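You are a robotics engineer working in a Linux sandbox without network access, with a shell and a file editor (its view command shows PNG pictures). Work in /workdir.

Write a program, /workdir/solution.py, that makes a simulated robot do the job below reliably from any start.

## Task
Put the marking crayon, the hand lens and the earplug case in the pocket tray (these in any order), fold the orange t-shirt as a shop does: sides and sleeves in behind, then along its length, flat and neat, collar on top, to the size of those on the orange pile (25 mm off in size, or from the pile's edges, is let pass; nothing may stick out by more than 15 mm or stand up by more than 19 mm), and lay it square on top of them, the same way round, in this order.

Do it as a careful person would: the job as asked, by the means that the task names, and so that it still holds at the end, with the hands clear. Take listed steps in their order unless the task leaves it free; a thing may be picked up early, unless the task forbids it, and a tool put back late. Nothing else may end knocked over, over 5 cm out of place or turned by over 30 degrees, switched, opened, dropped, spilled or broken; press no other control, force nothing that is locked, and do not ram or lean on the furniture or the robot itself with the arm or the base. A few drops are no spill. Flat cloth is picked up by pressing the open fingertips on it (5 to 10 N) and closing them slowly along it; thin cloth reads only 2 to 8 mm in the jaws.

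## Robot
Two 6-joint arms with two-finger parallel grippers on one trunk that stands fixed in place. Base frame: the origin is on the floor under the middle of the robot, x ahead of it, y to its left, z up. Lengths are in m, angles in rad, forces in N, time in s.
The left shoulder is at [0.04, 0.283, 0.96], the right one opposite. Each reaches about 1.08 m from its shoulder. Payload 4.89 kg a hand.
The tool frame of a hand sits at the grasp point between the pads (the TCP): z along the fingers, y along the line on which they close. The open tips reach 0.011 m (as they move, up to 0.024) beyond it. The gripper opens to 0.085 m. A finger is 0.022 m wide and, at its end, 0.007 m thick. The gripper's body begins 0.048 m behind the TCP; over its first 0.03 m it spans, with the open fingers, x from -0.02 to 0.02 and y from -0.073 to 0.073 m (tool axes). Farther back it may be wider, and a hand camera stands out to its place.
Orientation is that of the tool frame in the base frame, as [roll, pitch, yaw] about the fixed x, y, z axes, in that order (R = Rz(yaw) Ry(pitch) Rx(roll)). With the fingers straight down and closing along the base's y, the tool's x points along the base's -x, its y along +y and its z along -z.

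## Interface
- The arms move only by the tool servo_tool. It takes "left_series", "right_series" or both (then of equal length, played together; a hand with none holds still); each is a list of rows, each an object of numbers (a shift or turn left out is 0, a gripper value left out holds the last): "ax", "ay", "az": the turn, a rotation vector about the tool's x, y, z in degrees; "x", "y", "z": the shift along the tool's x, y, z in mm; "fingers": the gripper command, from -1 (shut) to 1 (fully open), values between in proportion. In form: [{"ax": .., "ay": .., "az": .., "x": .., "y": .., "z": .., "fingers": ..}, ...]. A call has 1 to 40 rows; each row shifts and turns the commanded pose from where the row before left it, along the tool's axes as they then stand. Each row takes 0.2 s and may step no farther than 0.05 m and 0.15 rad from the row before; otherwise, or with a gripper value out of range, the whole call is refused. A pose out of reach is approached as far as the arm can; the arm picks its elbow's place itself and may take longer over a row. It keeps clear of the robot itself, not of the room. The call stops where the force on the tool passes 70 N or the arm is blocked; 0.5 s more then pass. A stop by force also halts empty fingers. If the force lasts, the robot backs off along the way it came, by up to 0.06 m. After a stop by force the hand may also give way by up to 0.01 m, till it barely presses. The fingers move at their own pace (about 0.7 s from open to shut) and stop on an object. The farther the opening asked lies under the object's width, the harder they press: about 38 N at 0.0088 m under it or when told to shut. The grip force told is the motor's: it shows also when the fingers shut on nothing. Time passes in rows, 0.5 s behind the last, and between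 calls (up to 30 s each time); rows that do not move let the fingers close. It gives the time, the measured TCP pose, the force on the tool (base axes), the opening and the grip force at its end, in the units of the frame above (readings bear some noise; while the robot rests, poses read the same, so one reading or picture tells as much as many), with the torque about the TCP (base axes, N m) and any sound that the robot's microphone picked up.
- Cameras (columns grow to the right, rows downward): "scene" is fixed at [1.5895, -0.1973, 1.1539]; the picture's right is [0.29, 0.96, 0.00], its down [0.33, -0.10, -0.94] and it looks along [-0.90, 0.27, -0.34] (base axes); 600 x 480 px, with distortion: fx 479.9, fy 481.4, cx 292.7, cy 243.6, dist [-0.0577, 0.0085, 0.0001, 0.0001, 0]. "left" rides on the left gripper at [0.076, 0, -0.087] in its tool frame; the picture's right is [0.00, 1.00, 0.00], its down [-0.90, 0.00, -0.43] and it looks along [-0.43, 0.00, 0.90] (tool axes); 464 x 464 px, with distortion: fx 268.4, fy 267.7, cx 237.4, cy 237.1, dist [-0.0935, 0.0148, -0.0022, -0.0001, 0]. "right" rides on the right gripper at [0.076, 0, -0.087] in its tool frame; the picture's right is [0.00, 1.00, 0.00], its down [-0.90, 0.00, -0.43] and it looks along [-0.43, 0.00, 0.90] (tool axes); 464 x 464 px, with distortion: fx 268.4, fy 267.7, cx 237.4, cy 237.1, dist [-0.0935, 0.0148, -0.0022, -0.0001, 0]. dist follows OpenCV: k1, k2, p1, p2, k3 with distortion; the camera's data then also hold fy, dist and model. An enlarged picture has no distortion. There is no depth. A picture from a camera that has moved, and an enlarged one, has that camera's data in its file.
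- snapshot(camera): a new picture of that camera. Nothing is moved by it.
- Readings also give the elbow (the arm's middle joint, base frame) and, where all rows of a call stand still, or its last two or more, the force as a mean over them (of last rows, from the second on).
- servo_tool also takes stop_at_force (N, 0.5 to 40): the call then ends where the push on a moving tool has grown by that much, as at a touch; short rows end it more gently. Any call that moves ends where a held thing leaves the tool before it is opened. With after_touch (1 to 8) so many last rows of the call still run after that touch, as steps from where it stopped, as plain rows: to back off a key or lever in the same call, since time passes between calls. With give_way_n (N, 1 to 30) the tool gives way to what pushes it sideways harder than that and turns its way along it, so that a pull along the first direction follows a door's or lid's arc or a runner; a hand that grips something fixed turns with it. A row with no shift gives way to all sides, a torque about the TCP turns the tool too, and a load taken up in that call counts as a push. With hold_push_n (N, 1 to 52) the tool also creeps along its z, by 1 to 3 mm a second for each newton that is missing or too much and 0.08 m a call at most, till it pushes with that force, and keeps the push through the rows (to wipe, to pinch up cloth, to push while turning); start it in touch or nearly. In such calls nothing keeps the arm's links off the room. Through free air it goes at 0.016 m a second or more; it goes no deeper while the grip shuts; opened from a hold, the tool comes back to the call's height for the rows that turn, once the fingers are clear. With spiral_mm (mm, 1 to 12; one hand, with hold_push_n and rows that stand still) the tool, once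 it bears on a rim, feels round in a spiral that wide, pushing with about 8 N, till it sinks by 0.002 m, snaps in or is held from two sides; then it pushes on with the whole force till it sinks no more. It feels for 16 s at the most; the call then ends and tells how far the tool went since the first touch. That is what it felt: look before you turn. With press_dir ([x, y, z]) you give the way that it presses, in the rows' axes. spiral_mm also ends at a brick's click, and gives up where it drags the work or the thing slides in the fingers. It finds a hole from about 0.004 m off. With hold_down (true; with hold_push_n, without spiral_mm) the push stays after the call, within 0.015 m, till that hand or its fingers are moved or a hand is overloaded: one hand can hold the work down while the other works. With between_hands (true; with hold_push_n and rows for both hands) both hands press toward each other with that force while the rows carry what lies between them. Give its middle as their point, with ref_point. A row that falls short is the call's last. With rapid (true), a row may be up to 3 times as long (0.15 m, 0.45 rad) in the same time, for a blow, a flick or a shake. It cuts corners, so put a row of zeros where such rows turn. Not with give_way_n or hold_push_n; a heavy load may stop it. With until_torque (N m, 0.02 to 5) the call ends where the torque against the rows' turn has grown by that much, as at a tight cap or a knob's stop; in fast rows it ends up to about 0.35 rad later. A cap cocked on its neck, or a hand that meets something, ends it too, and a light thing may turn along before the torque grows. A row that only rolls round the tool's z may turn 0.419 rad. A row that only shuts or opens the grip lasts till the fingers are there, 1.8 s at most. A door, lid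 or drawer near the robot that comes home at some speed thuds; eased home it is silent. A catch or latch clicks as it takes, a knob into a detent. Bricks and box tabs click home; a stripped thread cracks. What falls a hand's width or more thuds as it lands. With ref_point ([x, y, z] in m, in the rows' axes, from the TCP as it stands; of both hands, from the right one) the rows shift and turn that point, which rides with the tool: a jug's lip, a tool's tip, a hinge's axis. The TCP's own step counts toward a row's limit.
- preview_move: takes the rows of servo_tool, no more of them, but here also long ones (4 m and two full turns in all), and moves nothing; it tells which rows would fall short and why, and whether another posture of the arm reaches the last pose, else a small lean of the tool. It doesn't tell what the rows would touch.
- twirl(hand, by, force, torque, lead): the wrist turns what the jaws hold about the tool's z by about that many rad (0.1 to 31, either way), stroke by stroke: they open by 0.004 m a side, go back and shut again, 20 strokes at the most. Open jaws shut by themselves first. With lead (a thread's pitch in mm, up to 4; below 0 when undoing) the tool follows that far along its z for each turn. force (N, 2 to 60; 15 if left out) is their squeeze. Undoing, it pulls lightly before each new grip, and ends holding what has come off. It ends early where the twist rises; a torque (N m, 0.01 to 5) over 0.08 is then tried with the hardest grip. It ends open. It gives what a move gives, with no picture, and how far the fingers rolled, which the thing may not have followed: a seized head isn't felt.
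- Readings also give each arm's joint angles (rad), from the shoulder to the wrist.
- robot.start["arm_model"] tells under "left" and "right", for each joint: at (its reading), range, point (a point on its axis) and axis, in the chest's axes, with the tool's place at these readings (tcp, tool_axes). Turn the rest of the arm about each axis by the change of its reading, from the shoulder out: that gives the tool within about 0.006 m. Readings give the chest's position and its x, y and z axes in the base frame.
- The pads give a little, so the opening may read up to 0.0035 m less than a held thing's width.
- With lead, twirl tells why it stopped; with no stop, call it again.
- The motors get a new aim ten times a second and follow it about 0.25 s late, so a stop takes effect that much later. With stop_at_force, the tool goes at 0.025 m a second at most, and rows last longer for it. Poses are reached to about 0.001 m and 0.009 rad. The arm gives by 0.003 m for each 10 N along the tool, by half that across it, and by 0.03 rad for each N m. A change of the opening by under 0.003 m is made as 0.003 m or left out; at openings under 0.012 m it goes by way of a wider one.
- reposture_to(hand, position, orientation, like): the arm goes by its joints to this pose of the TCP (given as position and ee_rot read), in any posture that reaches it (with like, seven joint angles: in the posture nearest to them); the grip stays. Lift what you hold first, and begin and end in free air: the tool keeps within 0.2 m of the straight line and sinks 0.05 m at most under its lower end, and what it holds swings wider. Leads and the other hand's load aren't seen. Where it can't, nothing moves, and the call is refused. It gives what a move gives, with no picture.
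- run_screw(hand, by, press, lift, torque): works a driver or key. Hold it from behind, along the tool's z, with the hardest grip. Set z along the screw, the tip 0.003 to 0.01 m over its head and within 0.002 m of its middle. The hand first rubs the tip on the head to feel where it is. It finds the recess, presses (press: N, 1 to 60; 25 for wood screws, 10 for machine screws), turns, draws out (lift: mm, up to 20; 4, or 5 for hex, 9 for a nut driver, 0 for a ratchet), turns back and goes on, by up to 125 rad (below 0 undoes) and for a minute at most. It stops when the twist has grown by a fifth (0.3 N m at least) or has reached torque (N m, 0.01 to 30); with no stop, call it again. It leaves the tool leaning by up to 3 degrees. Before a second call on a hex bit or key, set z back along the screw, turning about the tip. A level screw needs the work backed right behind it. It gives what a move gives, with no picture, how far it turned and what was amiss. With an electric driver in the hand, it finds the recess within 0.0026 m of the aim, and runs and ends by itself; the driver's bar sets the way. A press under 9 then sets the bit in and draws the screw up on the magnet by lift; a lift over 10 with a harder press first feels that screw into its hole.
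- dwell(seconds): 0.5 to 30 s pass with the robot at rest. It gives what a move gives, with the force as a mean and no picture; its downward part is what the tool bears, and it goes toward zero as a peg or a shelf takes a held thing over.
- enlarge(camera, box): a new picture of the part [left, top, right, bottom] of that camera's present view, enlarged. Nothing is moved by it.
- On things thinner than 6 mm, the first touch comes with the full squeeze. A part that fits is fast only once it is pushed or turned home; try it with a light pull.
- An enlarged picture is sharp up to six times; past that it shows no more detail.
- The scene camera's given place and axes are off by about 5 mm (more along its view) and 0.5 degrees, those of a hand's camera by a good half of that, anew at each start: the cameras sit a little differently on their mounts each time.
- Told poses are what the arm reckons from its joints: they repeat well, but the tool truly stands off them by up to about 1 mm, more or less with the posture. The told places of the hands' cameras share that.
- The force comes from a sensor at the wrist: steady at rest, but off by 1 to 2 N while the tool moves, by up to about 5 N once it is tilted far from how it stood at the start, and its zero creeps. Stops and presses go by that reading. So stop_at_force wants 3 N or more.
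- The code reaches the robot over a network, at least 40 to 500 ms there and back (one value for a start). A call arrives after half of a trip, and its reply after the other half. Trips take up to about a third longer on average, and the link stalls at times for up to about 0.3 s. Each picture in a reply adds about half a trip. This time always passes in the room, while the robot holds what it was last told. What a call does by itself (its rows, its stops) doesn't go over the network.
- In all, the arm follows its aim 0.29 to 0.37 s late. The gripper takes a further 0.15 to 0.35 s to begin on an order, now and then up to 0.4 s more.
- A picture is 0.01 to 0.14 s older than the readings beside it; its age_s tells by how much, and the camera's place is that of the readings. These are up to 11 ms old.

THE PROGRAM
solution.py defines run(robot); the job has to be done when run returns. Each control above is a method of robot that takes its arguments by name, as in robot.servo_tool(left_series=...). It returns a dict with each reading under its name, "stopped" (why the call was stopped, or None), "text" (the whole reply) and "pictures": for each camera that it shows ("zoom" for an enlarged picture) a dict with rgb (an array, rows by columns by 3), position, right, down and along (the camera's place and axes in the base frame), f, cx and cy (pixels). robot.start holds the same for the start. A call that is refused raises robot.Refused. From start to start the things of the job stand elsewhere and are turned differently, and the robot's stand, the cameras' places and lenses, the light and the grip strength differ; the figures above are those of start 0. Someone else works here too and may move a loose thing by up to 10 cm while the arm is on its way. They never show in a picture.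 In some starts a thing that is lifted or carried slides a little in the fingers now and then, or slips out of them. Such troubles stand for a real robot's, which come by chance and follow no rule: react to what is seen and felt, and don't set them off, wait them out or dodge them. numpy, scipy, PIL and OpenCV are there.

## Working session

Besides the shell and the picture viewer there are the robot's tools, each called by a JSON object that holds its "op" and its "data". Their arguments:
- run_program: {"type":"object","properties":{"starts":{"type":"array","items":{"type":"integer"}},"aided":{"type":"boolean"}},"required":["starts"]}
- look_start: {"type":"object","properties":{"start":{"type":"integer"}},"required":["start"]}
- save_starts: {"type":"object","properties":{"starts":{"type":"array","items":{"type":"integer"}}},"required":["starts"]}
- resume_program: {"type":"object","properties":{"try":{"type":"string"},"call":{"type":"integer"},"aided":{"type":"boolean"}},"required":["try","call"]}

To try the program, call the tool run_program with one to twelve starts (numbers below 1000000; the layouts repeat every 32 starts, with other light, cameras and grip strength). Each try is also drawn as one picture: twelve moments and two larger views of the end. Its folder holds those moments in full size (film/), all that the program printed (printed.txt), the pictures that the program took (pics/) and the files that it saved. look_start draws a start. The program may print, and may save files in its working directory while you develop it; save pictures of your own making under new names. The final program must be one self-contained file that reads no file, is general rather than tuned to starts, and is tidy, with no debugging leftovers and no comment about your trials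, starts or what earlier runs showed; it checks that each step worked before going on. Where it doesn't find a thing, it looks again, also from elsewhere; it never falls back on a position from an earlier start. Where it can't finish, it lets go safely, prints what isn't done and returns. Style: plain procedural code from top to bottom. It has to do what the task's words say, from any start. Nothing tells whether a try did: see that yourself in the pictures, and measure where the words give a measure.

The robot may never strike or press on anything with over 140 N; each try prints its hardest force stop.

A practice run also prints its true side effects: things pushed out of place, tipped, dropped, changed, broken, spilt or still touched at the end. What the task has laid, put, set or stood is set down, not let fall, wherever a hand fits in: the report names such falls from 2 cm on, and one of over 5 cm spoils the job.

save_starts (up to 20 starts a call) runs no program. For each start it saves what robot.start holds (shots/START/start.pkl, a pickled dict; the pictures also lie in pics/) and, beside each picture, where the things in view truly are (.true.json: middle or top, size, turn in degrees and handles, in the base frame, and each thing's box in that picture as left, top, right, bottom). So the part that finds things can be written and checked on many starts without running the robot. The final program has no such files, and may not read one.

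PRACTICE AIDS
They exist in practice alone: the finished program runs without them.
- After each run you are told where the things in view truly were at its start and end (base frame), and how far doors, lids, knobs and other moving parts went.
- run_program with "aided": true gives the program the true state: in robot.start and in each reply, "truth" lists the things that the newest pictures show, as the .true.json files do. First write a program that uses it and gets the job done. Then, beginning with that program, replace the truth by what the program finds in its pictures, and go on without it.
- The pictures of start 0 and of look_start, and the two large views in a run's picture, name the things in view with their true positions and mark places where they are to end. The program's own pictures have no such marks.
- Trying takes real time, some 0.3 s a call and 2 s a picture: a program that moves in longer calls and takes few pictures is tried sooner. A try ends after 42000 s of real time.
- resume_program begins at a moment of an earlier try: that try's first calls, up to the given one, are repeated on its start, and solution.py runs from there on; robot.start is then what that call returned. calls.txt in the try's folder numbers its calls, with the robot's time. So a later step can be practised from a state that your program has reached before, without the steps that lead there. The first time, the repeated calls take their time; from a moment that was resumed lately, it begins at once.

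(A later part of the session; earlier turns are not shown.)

```bash
cd /workdir && ls && wc -l src/*.py && cat src/a_base.py
```

```text
dev
pics
runs
shots
solution.py
src
start0
tmp
   260 src/a_base.py
   206 src/a_base_old.py
   277 src/b_vision.py
   189 src/b_vision_old.py
   239 src/c_items.py
   534 src/d_cloth.py
   323 src/d_cloth_old.py
    86 src/e_run.py
   202 src/x1.py
    44 src/x2.py
  2360 total
import cv2
import numpy as np
from scipy import ndimage, stats
from scipy.spatial.transform import Rotation
import os, pickle, time  #DBG

# A hand's pose is [x, y, z, yaw, lean_x, lean_y] in m and degrees: the fingers point down, are
# turned by yaw (0: closing along y, camera toward the robot) and then lean toward (lean_x, lean_y).

TABLE = 0.74
TRAY_HEIGHT = 0.03
PILE_HEIGHT = 0.039
SHIRT_LENGTH = 0.665
PRINT_WIDTH = 0.186
PRINT_TO_SHOULDER = 0.205
ITEMS = {"marking crayon": (0.09, 0.018), "earplug case": (0.055, 0.038), "hand lens": (0.055, 0.025)}
HANDS = ("left", "right")
SIDE = {"left": 1, "right": -1}
DOWN = np.diag([-1.0, 1.0, -1.0])
FULL_GAP = 0.085
OTHER = {"left": "right", "right": "left"}
OTHER_VIEWS = ((0.0, 0.0), (0.06, -0.15), (0.06, 0.15), (-0.04, -0.25), (-0.04, 0.25))
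GIVE = np.array([0.00015, 0.00015, 0.0003])

state = {}
V = {}  #DBG


class Trouble(Exception):
    """A step cannot be finished."""

def log(*a):  #DBG
    with open("log.txt", "a") as f:  #DBG
        print("[%.0f|%.1f]" % (time.time() - state["t0"], state["reply"]["time"]), *[np.round(v, 3) if isinstance(v, (np.ndarray, float)) else v for v in a], file=f)  #DBG
def st():  #DBG
    r = state["reply"]  #DBG
    return " | ".join("%s %s F%s g%.1f/%.0f" % (h[0], np.round(r[h + "_position"], 3), r[h + "_wrist_force"], r[h + "_finger_gap"] * 1000, r[h + "_grip_force"]) for h in HANDS)  #DBG
def shirt_truth():  #DBG
    for t in state.get("truth") or []:  #DBG
        if t["name"] == "orange t-shirt":  #DBG
            return t  #DBG
def film(tag):  #DBG
    state["tag"] = tag; picture("scene"); t = shirt_truth()  #DBG
    log(tag, st(), *([t.get(k) for k in ("own_corners", "neck", "top_z")] if t else []))  #DBG

# ---------------------------------------------------------------- geometry


def unit(degrees):
    return np.array([np.cos(np.radians(degrees)), np.sin(np.radians(degrees))])


def heading(v):
    return float(np.degrees(np.arctan2(v[1], v[0])))


def turned(v, degrees):
    c, s = unit(degrees)
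    return np.asarray(v, float) @ np.array([[c, s], [-s, c]])


def wrap(angle, period=360):
    return (angle + period / 2) % period - period / 2


def make_pose(xy, z, yaw=0.0, lean=(0.0, 0.0)):
    return np.array([xy[0], xy[1], z, yaw, lean[0], lean[1]], float)


def at_height(pose, z):
    return np.r_[pose[:2], z, pose[3:]]


def swing(lean):
    return cv2.Rodrigues(np.radians([lean[1], -lean[0], 0.0]))[0]


def axes_of(pose):
    c, s = unit(pose[3])
    return swing(pose[4:]) @ np.array([[c, -s, 0], [s, c, 0], [0, 0, 1]]) @ DOWN


def pose_of(position, axes):
    z = axes[:, 2]
    lean = np.degrees(np.arccos(np.clip(-z[2], -1, 1))) * unit(heading(z))
    return np.r_[position, heading((swing(lean).T @ axes @ DOWN)[:, 0]), lean]


def tip_length(gap):
    """How far the fingertips stand out beyond the TCP at this opening."""
    return float(np.interp(gap, [0.02, 0.04, 0.06, 0.085], [0.0236, 0.0219, 0.0184, 0.0104]))


def reachable(hand, pose, spare=0.004):
    """Whether the arm reaches the pose, with its wrist and camera clear of the table."""
    axes = axes_of(pose)
    base = np.array([0.06, 0.42 * SIDE[hand], 0.96])
    offset = -0.133 * SIDE[hand]
    wrist = pose[:3] - 0.242 * axes[:, 2] - base
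    radius = np.hypot(wrist[0], wrist[1])
    if radius < 0.2:
        return False
    across = np.r_[unit(heading(wrist) - np.degrees(np.arcsin(offset / radius)) + 90), 0]
    outward = np.cross(axes[:, 2], across)
    outward /= np.linalg.norm(outward)
    forearm_end = wrist - offset * across - 0.1 * outward
    camera = pose[:3] + axes @ [0.076, 0, -0.087]
    return bool(np.linalg.norm(forearm_end) < 0.816 - spare
                and outward @ axes[:, 0] < 0.965
                and base[2] + forearm_end[2] > TABLE + 0.115
                and camera[2] > TABLE + 0.055)


def outward_of(hand, xy):
    """The heading in which a lean gains the hand most reach at this spot."""
    return heading(np.asarray(xy) - [0.06, 0.29 * SIDE[hand]])


def leaned(hand, pose):
    """The pose with the least extra lean that brings it within reach."""
    options = (pose + np.r_[0, 0, 0, 0, extra * unit(outward_of(hand, pose[:2]))] for extra in range(0, 50, 2))
    return next((option for option in options if reachable(hand, option)), pose)


def tips_at(hand, xy, height, yaw, lean=(0.0, 0.0), gap=0.0, toward=None, most=74):
    """The pose with the fingertips at this height over a spot, leaning on as far as reach demands, or None."""
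    toward = outward_of(hand, xy) if toward is None else toward
    for extra in range(0, most + 1, 2):
        pose = make_pose(xy, TABLE + height, yaw, np.asarray(lean) + extra * unit(toward))
        axes = axes_of(pose)
        pose[:3] -= tip_length(gap) * axes[:, 2]
        pose[2] += 0.011 * abs(axes[2, 0]) + (gap / 2 + 0.007) * abs(axes[2, 1])
        if reachable(hand, pose):
            return pose
    return None


def level_tips(hand, xy, height, yaw, gap, lean=(0.0, 0.0), most=36):
    """As tips_at, but leaning on only square to the jaws, so that neither fingertip rises over the other."""
    toward = yaw if unit(yaw) @ unit(outward_of(hand, xy)) > 0 else yaw + 180
    return tips_at(hand, xy, height, yaw, lean, gap, toward, most)


def raised(pose, by):
    return at_height(pose, pose[2] + by)


def shifted(pose, step, up=0.0):
    return pose + np.r_[step, up, 0, 0, 0]


# ---------------------------------------------------------------- motion


def reading(hand, name):
    return np.array(state["reply"][hand + "_" + name], float)


def measured(hand):
    axes = Rotation.from_euler("xyz", reading(hand, "ee_rot")).as_matrix()
    return pose_of(reading(hand, "position"), axes)


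def where(hand):
    """The pose that the hand was last sent to."""
    return state["aim"][hand].copy()


def finger_value(gap):
    return float(np.clip(2 * gap / FULL_GAP - 1, -1, 1))


def play(tracks, gaps=None, **options):
    """Runs one pose a row for each hand in tracks; gaps gives the opening of each row or of all."""
    count = len(next(iter(tracks.values())))
    for first in range(0, count, 40):
        series = {}
        for hand, track in tracks.items():
            before, rows = state["aim"][hand], []
            gap = (gaps or {}).get(hand)
            for i, pose in enumerate(track[first:first + 40], first):
                axes = axes_of(before)
                shift = axes.T @ (pose[:3] - before[:3]) * 1000
                turn = Rotation.from_matrix(axes.T @ axes_of(pose)).as_rotvec(degrees=True)
                row = {k: round(float(v), 4) for k, v in zip(("x", "y", "z", "ax", "ay", "az"), np.r_[shift, turn])}
                if gap is not None:
                    state["gap"][hand] = gap[i] if np.ndim(gap) else gap
                    row["fingers"] = finger_value(state["gap"][hand])
                rows.append(row)
                before = pose
            series[hand + "_series"] = rows
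            state["aim"][hand] = np.array(before, float)
        reply = state["reply"] = state["robot"].servo_tool(**series, **options)
        stopped = reply["stopped"]
        for hand in tracks:
            aim, now = state["aim"][hand], measured(hand)
            axes = axes_of(now)
            now[:3] -= axes @ (GIVE * (axes.T @ reading(hand, "wrist_force")))
            now[3] = aim[3] + wrap(now[3] - aim[3])
            miss = now[:2] - aim[:2] if "hold_push_n" in options else now[:3] - aim[:3]
            if not stopped and np.linalg.norm(miss) > 0.012:
                stopped = "the %s hand fell short" % hand
                log("SHORT", hand, aim, now, reply["text"][:200].replace("\n", " "))  #DBG
            state["aim"][hand] = now
        if stopped:
            if "as much as was asked" not in stopped: log("STOP", stopped[:120], st())  #DBG
            return stopped
    return None


def move(ways, step=0.048, gaps=None, **options):
    """Moves each hand through its list of poses, the hands together. Returns why it stopped, or None."""
    turn = 20 if options.get("rapid") else 8
    tracks = {hand: [] for hand in ways}
    now = {hand: where(hand) for hand in ways}
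    for goals in zip(*ways.values()):
        change = {hand: np.asarray(goal, float) - now[hand] for hand, goal in zip(ways, goals)}
        count = max(max(np.linalg.norm(d[:3]) / step, np.linalg.norm(d[3:]) / turn) for d in change.values())
        count = max(1, int(np.ceil(count)))
        for hand in ways:
            tracks[hand] += [now[hand] + change[hand] * (i + 1) / count for i in range(count)]
            now[hand] = tracks[hand][-1]
    return play(tracks, gaps, **options)


def travel(goals, gaps=None, clear=0.885):
    """Takes empty hands to their goals by way of a clear height."""
    if any(goal is None for goal in goals.values()):
        raise Trouble("a place is out of reach")
    for rapid in (True, False, False):
        ways = {hand: [] for hand in goals}
        if any(where(hand)[2] < clear - 0.03 for hand in goals):
            for hand in goals:
                ways[hand] += [leaned(hand, at_height(where(hand), max(where(hand)[2], clear)))]
        for hand, goal in goals.items():
            ways[hand] = 2 * ways[hand] + [goal if goal[2] >= clear else leaned(hand, at_height(goal, clear))]
        stopped = move(ways, 0.11 if rapid else 0.048, gaps, rapid=rapid)
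        if not stopped and any(goal[2] < clear for goal in goals.values()):
            stopped = move({hand: [goal] for hand, goal in goals.items()}, 0.025)
        if not stopped:
            return
        move({hand: [raised(where(hand), 0.03) - [0.03, 0, 0, 0, 0, 0]] for hand in goals})
    raise Trouble("the hands cannot get to their places")


def set_gaps(gaps):
    return play({hand: [where(hand)] for hand in gaps}, gaps)


def gap_of(hand):
    return float(reading(hand, "finger_gap"))


def grips_something(hand):
    return gap_of(hand) > 0.0012 and state["gap"][hand] < gap_of(hand) - 0.001


def parking(hand):
    return make_pose((0.5, 0.6 * SIDE[hand]), 1.08)
```

```bash
cd /workdir && cat src/b_vision.py
```

```text
# ---------------------------------------------------------------- vision


def picture(camera):
    reply = state["robot"].snapshot(camera=camera)
    state["truth"] = reply.get("truth"); state["n"] = state.get("n", 0) + 1  #DBG
    pickle.dump((dict(reply["pictures"][camera], camera=camera), reply.get("truth")), open("p%03d_%s_%s.pkl" % (state["n"], state.get("tag", ""), camera), "wb"))  #DBG
    return reply["pictures"][camera]


def look_down(hand, y, x=0.66):
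    return leaned(hand, make_pose((x, y), 1.22, 0, (12, 0)))


def look_round(shift=(0.0, 0.0), apart=0.25):
    """A picture from each hand, from high over the table."""
    travel({hand: look_down(hand, state["middle"] + apart * SIDE[hand] + shift[1], 0.66 + shift[0]) for hand in HANDS},
           {hand: FULL_GAP for hand in HANDS})
    return [picture(hand) for hand in HANDS]


def project(pic, points):
    """Pixels of base-frame points, and their undistorted directions in the picture."""
    d = np.asarray(points, float) - pic["position"]
    depth = np.maximum(d @ pic["along"], 1e-3)
    x, y = d @ pic["right"] / depth, d @ pic["down"] / depth
    k1, k2, p1, p2, k3 = pic["dist"]
    r2 = np.minimum(x * x + y * y, 2.5)
    gain = 1 + r2 * (k1 + r2 * (k2 + r2 * k3))
    u = x * gain + 2 * p1 * x * y + p2 * (r2 + 2 * x * x)
    v = y * gain + p1 * (r2 + 2 * y * y) + 2 * p2 * x * y
    return pic["cx"] + pic["f"] * u, pic["cy"] + pic["fy"] * v, x, y


def top_view(pics, height, box=(0.46, 1.22, -1.0, 0.9), res=0.002):
    """Hands' pictures laid on one level over the table (rows along x, columns along y), the table made white.

    Each spot is taken from the nearest camera that sees it.
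    """
    x, y = np.meshgrid(np.arange(box[0], box[1], res), np.arange(box[2], box[3], res), indexing="ij")
    spots = np.stack([x, y, np.full_like(x, TABLE + height)], -1)
    rgb, eye = np.zeros(spots.shape, np.float32), np.full(spots.shape, 9.0, np.float32)
    for pic in pics:
        u, v, right, down = project(pic, spots)
        rows, columns = pic["rgb"].shape[:2]
        clear_of_fingers = (down < 0.125) | ((np.abs(right) < 0.24) & (down < 0.5))
        use = (u > 1) & (u < columns - 2) & (v > 1) & (v < rows - 2) & clear_of_fingers
        use &= np.abs(y - pic["position"][1]) < np.abs(y - eye[..., 1])
        laid = cv2.remap(pic["rgb"], np.float32(np.clip(u, -9, 9999)), np.float32(np.clip(v, -9, 9999)), cv2.INTER_LINEAR)
        pixels = pic["rgb"][:rows * 3 // 5:3, ::3].reshape(-1, 3).astype(np.float32)
        grey = pixels[(np.ptp(pixels, axis=1) < 0.22 * pixels.max(1)) & (pixels.max(1) > 70)]
        white = np.percentile(grey, 65, axis=0) if len(grey) > 100 else np.full(3, 160.0)
        rgb[use], eye[use] = laid[use] / white, pic["position"]
    hue, saturation, value = cv2.split(cv2.cvtColor(rgb, cv2.COLOR_RGB2HSV))
    return dict(rgb=rgb, hue=hue, saturation=saturation, value=value, seen=eye[..., 2] < 9, eye=eye,
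                x=x, y=y, xy=spots[..., :2], height=height, res=res)


def box_round(xy, reach):
    return xy[0] - reach, xy[0] + reach, xy[1] - reach, xy[1] + reach


def disc(view, diameter):
    n = int(diameter / view["res"]) | 1
    return cv2.getStructuringElement(cv2.MORPH_ELLIPSE, (n, n))


def opened(view, mask, diameter):
    return cv2.morphologyEx(mask.astype(np.uint8), cv2.MORPH_OPEN, disc(view, diameter)) > 0


def closed(view, mask, diameter):
    return cv2.morphologyEx(mask.astype(np.uint8), cv2.MORPH_CLOSE, disc(view, diameter)) > 0


def grown(view, mask, margin):
    return cv2.dilate(mask.astype(np.uint8), disc(view, 2 * margin)) > 0


def coloured(view, name):
    low, high, saturation = dict(orange=(3, 36, 0.42), yellow=(37, 64, 0.45), green=(85, 170, 0.14),
                                 blue=(200, 240, 0.36), purple=(242, 352, 0.2))[name]
    return (view["hue"] > low) & (view["hue"] < high) & (view["saturation"] > saturation) & (view["value"] > 0.14)


def blobs(view, mask, least_area):
    """The connected parts of a mask with their holes filled, the largest first."""
    outlines = cv2.findContours(mask.astype(np.uint8), cv2.RETR_EXTERNAL, cv2.CHAIN_APPROX_SIMPLE)[0]
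    return [cv2.drawContours(np.zeros(mask.shape, np.uint8), [outline], -1, 1, cv2.FILLED) > 0
            for outline in sorted(outlines, key=cv2.contourArea, reverse=True)
            if cv2.contourArea(outline) * view["res"] ** 2 >= least_area]


def area_of(view, mask):
    return mask.sum() * view["res"] ** 2


def rectangle(points):
    """The least rectangle round the points; its heading is that of the long side."""
    centre, (a, b), angle = cv2.minAreaRect((points * 1000).astype(np.float32))
    if a < b:
        a, b, angle = b, a, angle + 90
    return dict(centre=np.array(centre) / 1000, length=a / 1000, width=b / 1000, heading=wrap(angle, 180))


def inside(rect, points, margin=0.0):
    local = turned(np.asarray(points) - rect["centre"], -rect["heading"])
    return (np.abs(local[..., 0]) < rect["length"] / 2 + margin) & (np.abs(local[..., 1]) < rect["width"] / 2 + margin)


def spot_of(rect, along, across=0.0):
    return rect["centre"] + turned([along, across], rect["heading"])


def corners_of(rect):
    return np.array([spot_of(rect, a * rect["length"] / 2, b * rect["width"] / 2) for a in (-1, 1) for b in (-1, 1)])


def hidden_by(view, rect, height, margin):
    """The part of a view that shows a block of this outline and height."""
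    eye = view["eye"]
    scale = (eye[..., 2:] - TABLE - height) / (eye[..., 2:] - TABLE - view["height"])
    return inside(rect, view["xy"], margin) | inside(rect, eye[..., :2] + (view["xy"] - eye[..., :2]) * scale, margin)


def wholly_seen(view, mask):
    return not (grown(view, mask, 0.006) & ~view["seen"]).any()


def edge_line(points, outward, low, high):
    """The outline's edge on one side, between two places along it: the heading of its normal and its offset."""
    local = turned(points, -outward)
    places = np.arange(low, high, 0.01)
    far = np.array([local[np.abs(local[:, 1] - place) < 0.005, 0].max(initial=-9) for place in places])
    if (far > -9).sum() < 5:
        raise Trouble("an edge of the shirt cannot be made out")
    slope, offset = stats.theilslopes(far[far > -9], places[far > -9], method="joint")[:2]
    return outward - np.degrees(np.arctan(slope)), offset / np.hypot(1, slope)


def ends_of(points, normal, offset, inset):
    """The two spots of a line that lie just inside the outline, from right to left as seen along its normal."""
    local = turned(points, -normal)
    along = local[np.abs(local[:, 0] - offset) < 0.008, 1]
    if len(along) == 0:
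        raise Trouble("a fold line misses the shirt")
    return turned([offset, along.min() + inset], normal), turned([offset, along.max() - inset], normal)


def find_table_edge(pics):
    """The x of the table's near edge: the sharp line along y that all pictures have at the same place."""
    scores = []
    for pic in pics:
        view = top_view([pic], 0.0)
        grey = cv2.blur(view["rgb"].mean(2), (21, 1))
        step = np.abs(grey[3:] - grey[:-3])
        fair = ndimage.minimum_filter(view["seen"] & (view["saturation"] < 0.2), (9, 21))[2:-1]
        sharp = step - ndimage.median_filter(step, (15, 1))
        scores.append((np.minimum(sharp, 0.03) * fair).sum(1) / np.maximum(fair.sum(1), 150))
    score = np.min([ndimage.maximum_filter1d(s, 7) for s in scores], 0) + 0.2 * np.mean(scores, 0)
    x = view["x"][2:-1, 0]
    return float(x[np.argmax(np.where(x < 0.8, score, -1))])


def find_table_end(pic, start, side):
    """The y at which the table's top ends, on going outward from start to the left (1) or right (-1)."""
    view = top_view([pic], 0.0, (state["edge"] + 0.03, state["edge"] + 0.45, start - 0.4, start + 0.4))
    colour = cv2.blur(view["rgb"], (1, 21))
    step = np.abs(colour[:, 3:] - colour[:, :-3]).max(2)
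    fair = ndimage.minimum_filter(view["seen"], (21, 9))[:, 2:-1]
    sharp = np.median(np.where(fair, step - ndimage.median_filter(step, (1, 15)), 1), 0)
    beyond = (view["y"][0, 2:-1] - start) * side
    return start + side * beyond[(beyond > 0) & (sharp > 0.02)].min(initial=0.35)


def find_tray(pic):
    view = top_view([pic], TRAY_HEIGHT - 0.004)
    for blob in blobs(view, opened(view, closed(view, coloured(view, "blue"), 0.008), 0.004), 0.012):
        rect = rectangle(view["xy"][blob])
        if 0.19 < rect["length"] < 0.26 and 0.115 < rect["width"] < 0.18 and wholly_seen(view, blob):
            return rect
    return None


def find_pile(pic, near=None, beside=None):
    """The outline of the pile of folded shirts; it is to cover the spot near, and the outline beside is no part of it."""
    view = top_view([pic], state["pile_height"] - 0.007, (0.36, 1.26, -1.1, 0.5))
    mask = coloured(view, "orange") & ~(inside(beside, view["xy"], 0.012) if beside else np.False_)
    for blob in blobs(view, opened(view, mask, 0.006), 0.06):
        rect = rectangle(view["xy"][blob])
        full = area_of(view, blob) > 0.84 * rect["length"] * rect["width"]
        if (full and 1.1 < rect["length"] / rect["width"] < 1.5 and wholly_seen(view, blob)
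                and (near is None or inside(rect, near))):
            return rect
    return None


def find_shirt(pics, height=0.006):
    """The loose shirt: the points that it covers, and those of the print on its chest."""
    view = top_view(pics, height)
    free = ~hidden_by(view, state["pile"], PILE_HEIGHT, 0.008)
    cloth = closed(view, (coloured(view, "orange") | coloured(view, "purple")) & free, 0.008)
    found = blobs(view, opened(view, cloth, 0.006), 0.02)
    cv2.imwrite(state.get("tag", "") + ".png", np.clip(view["rgb"][..., ::-1] * 170, 0, 255).astype(np.uint8))  #DBG
    if not found:
        return None
    red, blue = view["rgb"][..., 0], view["rgb"][..., 2]
    printed = (red < 1.5 * blue) & ~grown(view, ~found[0], 0.008)
    ink = blobs(view, closed(view, opened(view, printed, 0.006), 0.03), 0.001)
    return dict(points=view["xy"][found[0]], area=area_of(view, found[0]), ink=view["xy"][ink[0]] if ink else None)


def lens_ring(view, allowed):
    """The middle of the hand lens's black ring: the darkest round spot without colour that is no part of a line."""
    chroma = view["saturation"] * view["value"]
    black = np.clip(0.7 - view["value"], 0, 0.3) * (chroma < 0.12) * view["seen"]
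    spot, around = [cv2.filter2D(black, -1, disc(view, size) / disc(view, size).sum()) for size in (0.022, 0.06)]
    steps = [np.round(0.024 / view["res"] * unit(angle)).astype(int) for angle in range(0, 180, 15)]
    flanked = np.max([np.minimum(np.roll(spot, step, (0, 1)), np.roll(spot, -step, (0, 1))) for step in steps], 0)
    fair = allowed & ~grown(view, coloured(view, "orange"), 0.009) & ~grown(view, ~view["seen"], 0.02)
    score = (spot - 1.5 * around - flanked) * fair
    best = np.unravel_index(np.argmax(score), score.shape)
    state["score"] = score[best]  #DBG
    return view["xy"][best] if score[best] > 0.055 else None


def lens_heading(view, ring):
    """The way from the ring to the steel cover: the cover's sides and end show as edges there."""
    grey = cv2.GaussianBlur(view["rgb"].mean(2), (0, 0), 0.0007 / view["res"])
    plain = ~grown(view, coloured(view, "orange") | coloured(view, "green") | coloured(view, "yellow"), 0.002)
    gx, gy = [np.where(plain, g, 0) / view["res"] for g in np.gradient(grey)]

    def edge(angle, along, across, normal):
        spots = ring + turned(np.stack(np.broadcast_arrays(along, across), -1), angle)
        index = np.moveaxis((spots - view["xy"][0, 0]) / view["res"], -1, 0)
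        n = unit(angle + normal)
        slope = n[0] * ndimage.map_coordinates(gx, index, order=1) + n[1] * ndimage.map_coordinates(gy, index, order=1)
        return np.sqrt(np.abs(slope.mean(1)).max())

    run = np.linspace(0.016, 0.037, 12)[None]
    side = np.linspace(0.006, 0.016, 11)[:, None]
    end = np.linspace(0.036, 0.048, 13)[:, None]
    return max(range(-180, 180, 4), key=lambda a: edge(a, run, side, 90) + edge(a, run, -side, 90)
               + edge(a, end, np.linspace(-0.007, 0.007, 8)[None], 0))


def find_item(view, name, allowed):
    """The outline of a small item among the allowed spots of a view, or None."""
    length, width = ITEMS[name]
    if name == "hand lens":
        ring = lens_ring(view, allowed)
        if ring is None:
            return None
        angle = lens_heading(view, ring)
        return dict(centre=ring + 0.018 * unit(angle), heading=wrap(angle, 180), length=length, width=width)
    mask = coloured(view, "green" if name == "earplug case" else "yellow") & allowed
    for blob in blobs(view, grown(view, mask, 0.004), 0.3 * length * width):
        rect = rectangle(view["xy"][blob & mask])
        if 0.45 * length < rect["length"] < 1.5 * length and rect["width"] > width - 0.011:
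            return dict(rect, length=length, width=width)
    return None


def items_in_tray(view):
    """The names of the small things in the tray. The lens shows on its blue floor as a patch of steel and black."""
    tray, names = state["tray"], []
    patch = inside(tray, view["xy"], -0.018) & ((view["saturation"] < 0.24) | (view["value"] < 0.25))
    for name in ("marking crayon", "earplug case"):
        item = find_item(view, name, inside(tray, view["xy"], 0.05))
        if item and inside(tray, item["centre"], -0.01):
            names.append(name)
            patch &= ~inside(item, view["xy"], 0.007)
    if 0.0004 < area_of(view, opened(view, patch, 0.006)) < 0.0025:
        names.append("hand lens")
    return names
```

```bash
cd /workdir && sed -n 1,290p src/d_cloth.py
```

```text
# ---------------------------------------------------------------- making room


def look_over(xy, hand=None):
    """A picture from high over a spot, with the other hand out of the way."""
    hand = hand or ("left" if xy[1] > 0.08 else "right")
    travel({hand: look_down(hand, xy[1], min(xy[0] - 0.13, 0.8)), OTHER[hand]: parking(OTHER[hand])},
           {hand: FULL_GAP for hand in HANDS})
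    return picture(hand)


def tray_side():
    return corners_of(state["tray"])[:, 1].min()


def pile_side():
    return corners_of(state["pile"])[:, 1].max()


def look_at_tray(expected):
    for shift in OTHER_VIEWS:
        tray = find_tray(look_over(expected + np.multiply(shift, 0.5), "left"))
        log("tray", tray)  #DBG
        if tray:
            state["tray"] = tray
            return
    raise Trouble("the tray cannot be made out")


def look_at_pile(expected, beside=None):
    for shift in OTHER_VIEWS:
        pile = find_pile(look_over(expected + np.multiply(shift, 0.5), "right"), expected, beside)
        log("pile", pile)  #DBG
        if pile:
            state["pile"] = pile
            return
    raise Trouble("the pile cannot be made out")


def draw_tray(goal):
    """Slides the tray sideways toward a spot, with the shut fingers inside its leading wall."""
    for _ in range(3):
        tray = state["tray"]
        distance = (goal - tray["centre"]) @ unit(tray["heading"] + 90)
        if abs(distance) < 0.015:
            return
        way = np.sign(distance) * unit(tray["heading"] + 90)
        inner = tray["centre"] + (tray["width"] / 2 - 0.024) * way
        poses = [tips_at("left", spot, 0.013, tray["heading"]) for spot in (inner, inner + (abs(distance) + 0.01) * way)]
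        if any(pose is None for pose in poses):
            return
        travel({"left": leaned("left", raised(poses[0], 0.03))}, {"left": 0.0})
        if not move({"left": [poses[0]]}, 0.005, stop_at_force=4):
            move({"left": [poses[1], shifted(poses[1], -0.006 * way)]}, 0.012)
        log("tray drawn", st())  #DBG
        move({"left": [leaned("left", raised(where("left"), 0.05))]}, 0.025)
        look_at_tray(goal)


def draw_pile(goal, beside=None):
    """Slides the bare pile to a spot, with the open fingertips pressed on its middle."""
    for _ in range(3):
        centre = state["pile"]["centre"]
        distance = np.linalg.norm(goal - centre)
        if distance < 0.015:
            return
        poses = [level_tips("right", spot, PILE_HEIGHT + 0.008, 0, FULL_GAP) for spot in (centre, goal)]
        if any(pose is None for pose in poses):
            raise Trouble("the pile is out of reach")
        lean = max((pose[4:] for pose in poses), key=np.linalg.norm)
        travel({"left": parking("left")})
        travel({"right": level_tips("right", centre, PILE_HEIGHT + 0.008, 0, FULL_GAP, lean)}, {"right": FULL_GAP})
        play({"right": [where("right")] * 6}, hold_push_n=9)
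        move({"right": [shifted(where("right"), (goal - centre) * (1 + 0.005 / distance))]}, 0.02, hold_push_n=9)
        log("drawn", st())  #DBG
        look_at_pile(goal, beside)


def push_pile(home):
    """Pushes the pile back to where it stood, with the open fingertips against its foot."""
    for _ in range(6):
        pile = state["pile"]
        error = turned(home["centre"] - pile["centre"], -home["heading"])
        if error[0] < 0.015 and abs(error[1]) < 0.015:
            return
        sideways = abs(error[1]) >= 0.015
        face = 90 * np.sign(error[1]) if sideways else 0
        local = turned(error, -face)
        local[1] = np.clip(local[1], -0.25 * local[0], 0.25 * local[0])
        way, depth = home["heading"] + face, state["size"][int(sideways)] / 2
        step = turned(local, way)
        touch = pile["centre"] - turned([depth + 0.011, depth * local[1] / local[0]], way)
        spots = (touch - 0.04 * unit(way), touch + step)
        poses = [tips_at("right", spot, 0.003, way, 8 * unit(way), FULL_GAP, way, 24) for spot in spots]
        log("push", error, poses)  #DBG
        if any(pose is None for pose in poses):
            return
        travel({"right": raised(poses[0], 0.03)}, {"right": FULL_GAP})
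        if not move({"right": [poses[0]]}, 0.005, stop_at_force=6):
            move({"right": [poses[1]]}, 0.015)
        log("pushed", st())  #DBG
        move({"right": [shifted(where("right"), -0.04 * unit(way), 0.01)]})
        look_at_pile(pile["centre"] + step)


def make_room():
    """Slides the tray, and if need be the pile, aside, so that the spread shirt fits where both hands reach it."""
    tray, room = state["tray"], SHIRT_LENGTH + 0.025
    hem = np.clip(pile_side() + room, 0.21, 0.36)
    shift = min(hem + 0.06 - tray_side(), state["ends"][1] - 0.075 - tray["centre"][1], 0.16)
    if shift > 0.02:
        way = unit(tray["heading"] + 90)
        draw_tray(tray["centre"] + way * shift / way[1])
    hem = min(hem, tray_side() - 0.05)
    shift = min(pile_side() + room - hem, state["pile"]["centre"][1] - state["ends"][0] - 0.075)
    log("room", hem, shift, state["ends"])  #DBG
    if shift > 0.015:
        draw_pile(state["pile"]["centre"] - [0, shift])
    state["hem"] = min(max(hem, pile_side() + room - 0.01), tray_side() - 0.035)


# ---------------------------------------------------------------- handling cloth
# Both hands hold the cloth along a line. A stage of that line is [x, y, height of its middle, half its
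# length, heading from the right hand to the left, height of the left hand over the middle, extra lean
# of the left hand (2) and of the right (2)].


def stage(centre, height, half, direction=90.0, tilt=0.0, leans=(0.0, 0.0, 0.0, 0.0)):
    return np.r_[centre, height, half, direction, tilt, leans]


def stage_between(left, right):
    """The stage with the fingertips at these two points (x, y, height)."""
    line = np.subtract(left, right)
    middle = np.add(left, right) / 2
    return stage(middle[:2], middle[2], np.linalg.norm(line[:2]) / 2, wrap(heading(line) - 90) + 90, line[2] / 2)


def pinch_pose(hand, spot, yaw, gap, height=0.008, lean=(0.0, 0.0)):
    """The open fingertips on a spot; the jaws are turned a little where the hand would not reach otherwise."""
    toward = np.sign(wrap(outward_of(hand, spot) - yaw, 180))
    poses = (level_tips(hand, spot, height, yaw + toward * twist, gap, lean) for twist in (0, 12, 24, 36))
    pose = next((pose for pose in poses if pose is not None), None)
    if pose is None:
        raise Trouble("the cloth lies out of reach")
    return pose


def pinch(poses, gaps, press):
    """Presses the open fingertips on the cloth, shuts them along it and lifts it a little."""
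    log("pinch", {h: np.round(p, 3).tolist() for h, p in poses.items()})  #DBG
    shut = {hand: 0.0 for hand in poses}
    travel({hand: leaned(hand, raised(pose, 0.05)) for hand, pose in poses.items()}, gaps)
    move({hand: [pose] for hand, pose in poses.items()}, 0.025)
    if press:
        play({hand: [where(hand)] * 4 for hand in poses}, hold_push_n=press)
    log("down", st())  #DBG
    if max(gaps.values()) > 0.06:
        play({hand: [where(hand)] * 2 for hand in poses}, shut, hold_push_n=press)
    else:
        set_gaps(shut)
    log("shut", st())  #DBG
    play({hand: [raised(where(hand), rise) for rise in (0.008, 0.02)] for hand in poses})
    log("held", st())  #DBG
    weak = [hand for hand in poses if reading(hand, "grip_force") < 8]
    if weak:
        play({hand: [raised(where(hand), rise) for rise in (0.001, 0.002, 0.003, 0.004)] for hand in weak},
             {hand: [0.0034, 0.0034, 0.0, 0.0] for hand in weak})
        log("again", st())  #DBG
    if not all(grips_something(hand) for hand in poses):
        raise Trouble("the cloth was not caught")


def take_line(spots, yaws, gaps, heights=(0.008, 0.008), leans=((0, 0), (0, 0)), press=9):
    """Pinches up the cloth at two spots (left, right) and returns that hold."""
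    poses = {hand: pinch_pose(hand, *rest) for hand, *rest in zip(HANDS, spots, yaws, gaps, heights, leans)}
    pinch(poses, dict(zip(HANDS, gaps)), press)
    at = stage_between(*[np.r_[spot, where(hand)[2] - poses[hand][2] + height] for hand, spot, height in zip(HANDS, spots, heights)])
    return dict(stage=at, twist=[poses[hand][3] - at[4] for hand in HANDS], lean=[turned(poses[hand][4:], -at[4]) for hand in HANDS])


def hold_poses(hold, at):
    poses = {}
    for i, hand in enumerate(HANDS):
        xy = at[:2] + SIDE[hand] * at[3] * unit(at[4])
        lean = turned(hold["lean"][i], at[4]) + at[6 + 2 * i:8 + 2 * i]
        poses[hand] = tips_at(hand, xy, at[2] + SIDE[hand] * at[5], hold["twist"][i] + at[4], lean)
    return poses


def can_hold(hold, at):
    return all(pose is not None for pose in hold_poses(hold, at).values())


def carry(hold, stages, step=0.042):
    """Takes the held line through the stages."""
    way, before = [], hold["stage"]
    for goal in stages:
        count = max(1, int(np.ceil(max(np.linalg.norm((goal - before)[:3]) / step, abs(goal[4] - before[4]) / 6))))
        way += [before + (goal - before) * (i + 1) / count for i in range(count)]
        before = goal
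    poses = [hold_poses(hold, at) for at in way]
    if any(pose is None for pair in poses for pose in pair.values()):
        log("UNREACHABLE", np.array(stages))  #DBG
        raise Trouble("the cloth would have to be carried out of reach")
    stopped = move({hand: [pair[hand] for pair in poses] for hand in HANDS}, 0.0495)
    if stopped or not all(grips_something(hand) for hand in HANDS):
        raise Trouble("the cloth slipped or the hands were stopped")
    hold["stage"] = way[-1]


def pull_taut(hold, longest):
    """Moves the hands apart, in ever smaller steps, until the cloth between them draws."""
    for _ in range(9):
        at = hold["stage"].copy()
        pull = (reading("right", "wrist_force") - reading("left", "wrist_force"))[:2] @ unit(at[4]) / 2
        log("taut", at[3] * 2, pull)  #DBG
        if pull > 1.2 or 2 * at[3] > longest + 0.025:
            return
        at[3] += max(0.006, (longest / 2 - at[3]) / 3)
        carry(hold, [at])


def let_go(wipe=(0.0, 0.0), rise=0.012, hands=HANDS):
    """Opens the hands and draws them off the cloth, along it and then up."""
    play({hand: [raised(where(hand), up) for up in (0.0005, 0.001, 0.0015, 0.002)] for hand in hands},
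         {hand: 0.03 for hand in hands})
    move({hand: [leaned(hand, shifted(where(hand), wipe, up)) for up in (rise, 0.06)] for hand in hands}, 0.03)


def lay_down():
    """After a mishap, lowers whatever the hands still hold onto the table and lets go of it."""
    holding = [hand for hand in HANDS if grips_something(hand)]
    for hand in HANDS:
        if hand not in holding:
            move({hand: [leaned(hand, raised(where(hand), 0.06))]}, gaps={hand: FULL_GAP})
            travel({hand: parking(hand)})
    if not holding:
        return
    middle = np.mean([where(hand) for hand in holding], 0)
    if middle[2] > TABLE + 0.13 or middle[0] < state["edge"]:
        step = np.array([state["edge"] + 0.25 - middle[0], 0.0])
        for share, z in ((0.6, max(middle[2], TABLE + 0.1)), (0.4, TABLE + 0.085)):
            move({hand: [leaned(hand, at_height(shifted(where(hand), share * step), z))] for hand in holding})
    move({hand: [leaned(hand, at_height(where(hand), TABLE + 0.036))] for hand in holding}, 0.005, stop_at_force=6)
    let_go(hands=holding)


def draw_over_edge(hold, far, tilt=0.0, sweep=0.0):
    """Lowers the hanging shirt before the table and draws it flat over the table's edge."""
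    edge, half = state["edge"], hold["stage"][3]
    y = state["hem"] - 0.018 - half
    while not can_hold(hold, stage((far + 0.035, y), 0.008, half)) and far > edge + 0.3:
        far -= 0.005
    carry(hold, [stage((edge - 0.12, y - sweep), 0.1 + tilt, half, tilt=tilt), stage((edge + 0.02, y - sweep), 0.05 + tilt, half, tilt=tilt),
                 stage((edge + 0.27, y), 0.025, half), stage((far, y), 0.008, half)], 0.048)
    log("laid", where("left"), where("right"))  #DBG


# ---------------------------------------------------------------- measuring the shirt
# The shirt lies along y, its hem to the left and its collar to the right.


def look_at_shirt(y, height=0.006):
    for shift in OTHER_VIEWS:
        shirt = find_shirt([look_over(np.add([state["edge"] + 0.2, y], shift))], height)
        film(state["tag"])  #DBG
        if shirt:
            return shirt
    raise Trouble("the shirt cannot be found")


def first_fold_line(shirt):
    """The near fold line of a shirt that lies face up: square to the hem, at a set distance from the print."""
    near = shirt["points"][:, 0].min()
    way = edge_line(shirt["points"], 90, -near - 0.34, -near - 0.1)[0]
    return way, np.percentile(shirt["ink"] @ unit(way + 90), 99.5) + (state["size"][1] - PRINT_WIDTH) / 2


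def lies_face_up(shirt):
    """Whether the shirt lies spread, its print up and its near side straight."""
    if shirt["ink"] is None or shirt["area"] < 0.18:
        return False
    way, offset = first_fold_line(shirt)
    along, across = turned(shirt["points"], -way).T
    flaps = [across[np.abs(along.max() - back - along) < 0.02].max() - offset for back in (0.1, 0.2, 0.3)]
    log("face up?", shirt["area"], way, np.array(flaps))  #DBG
    return abs(way - 90) < 22 and 0.02 < min(flaps) and max(flaps) < 0.16
```

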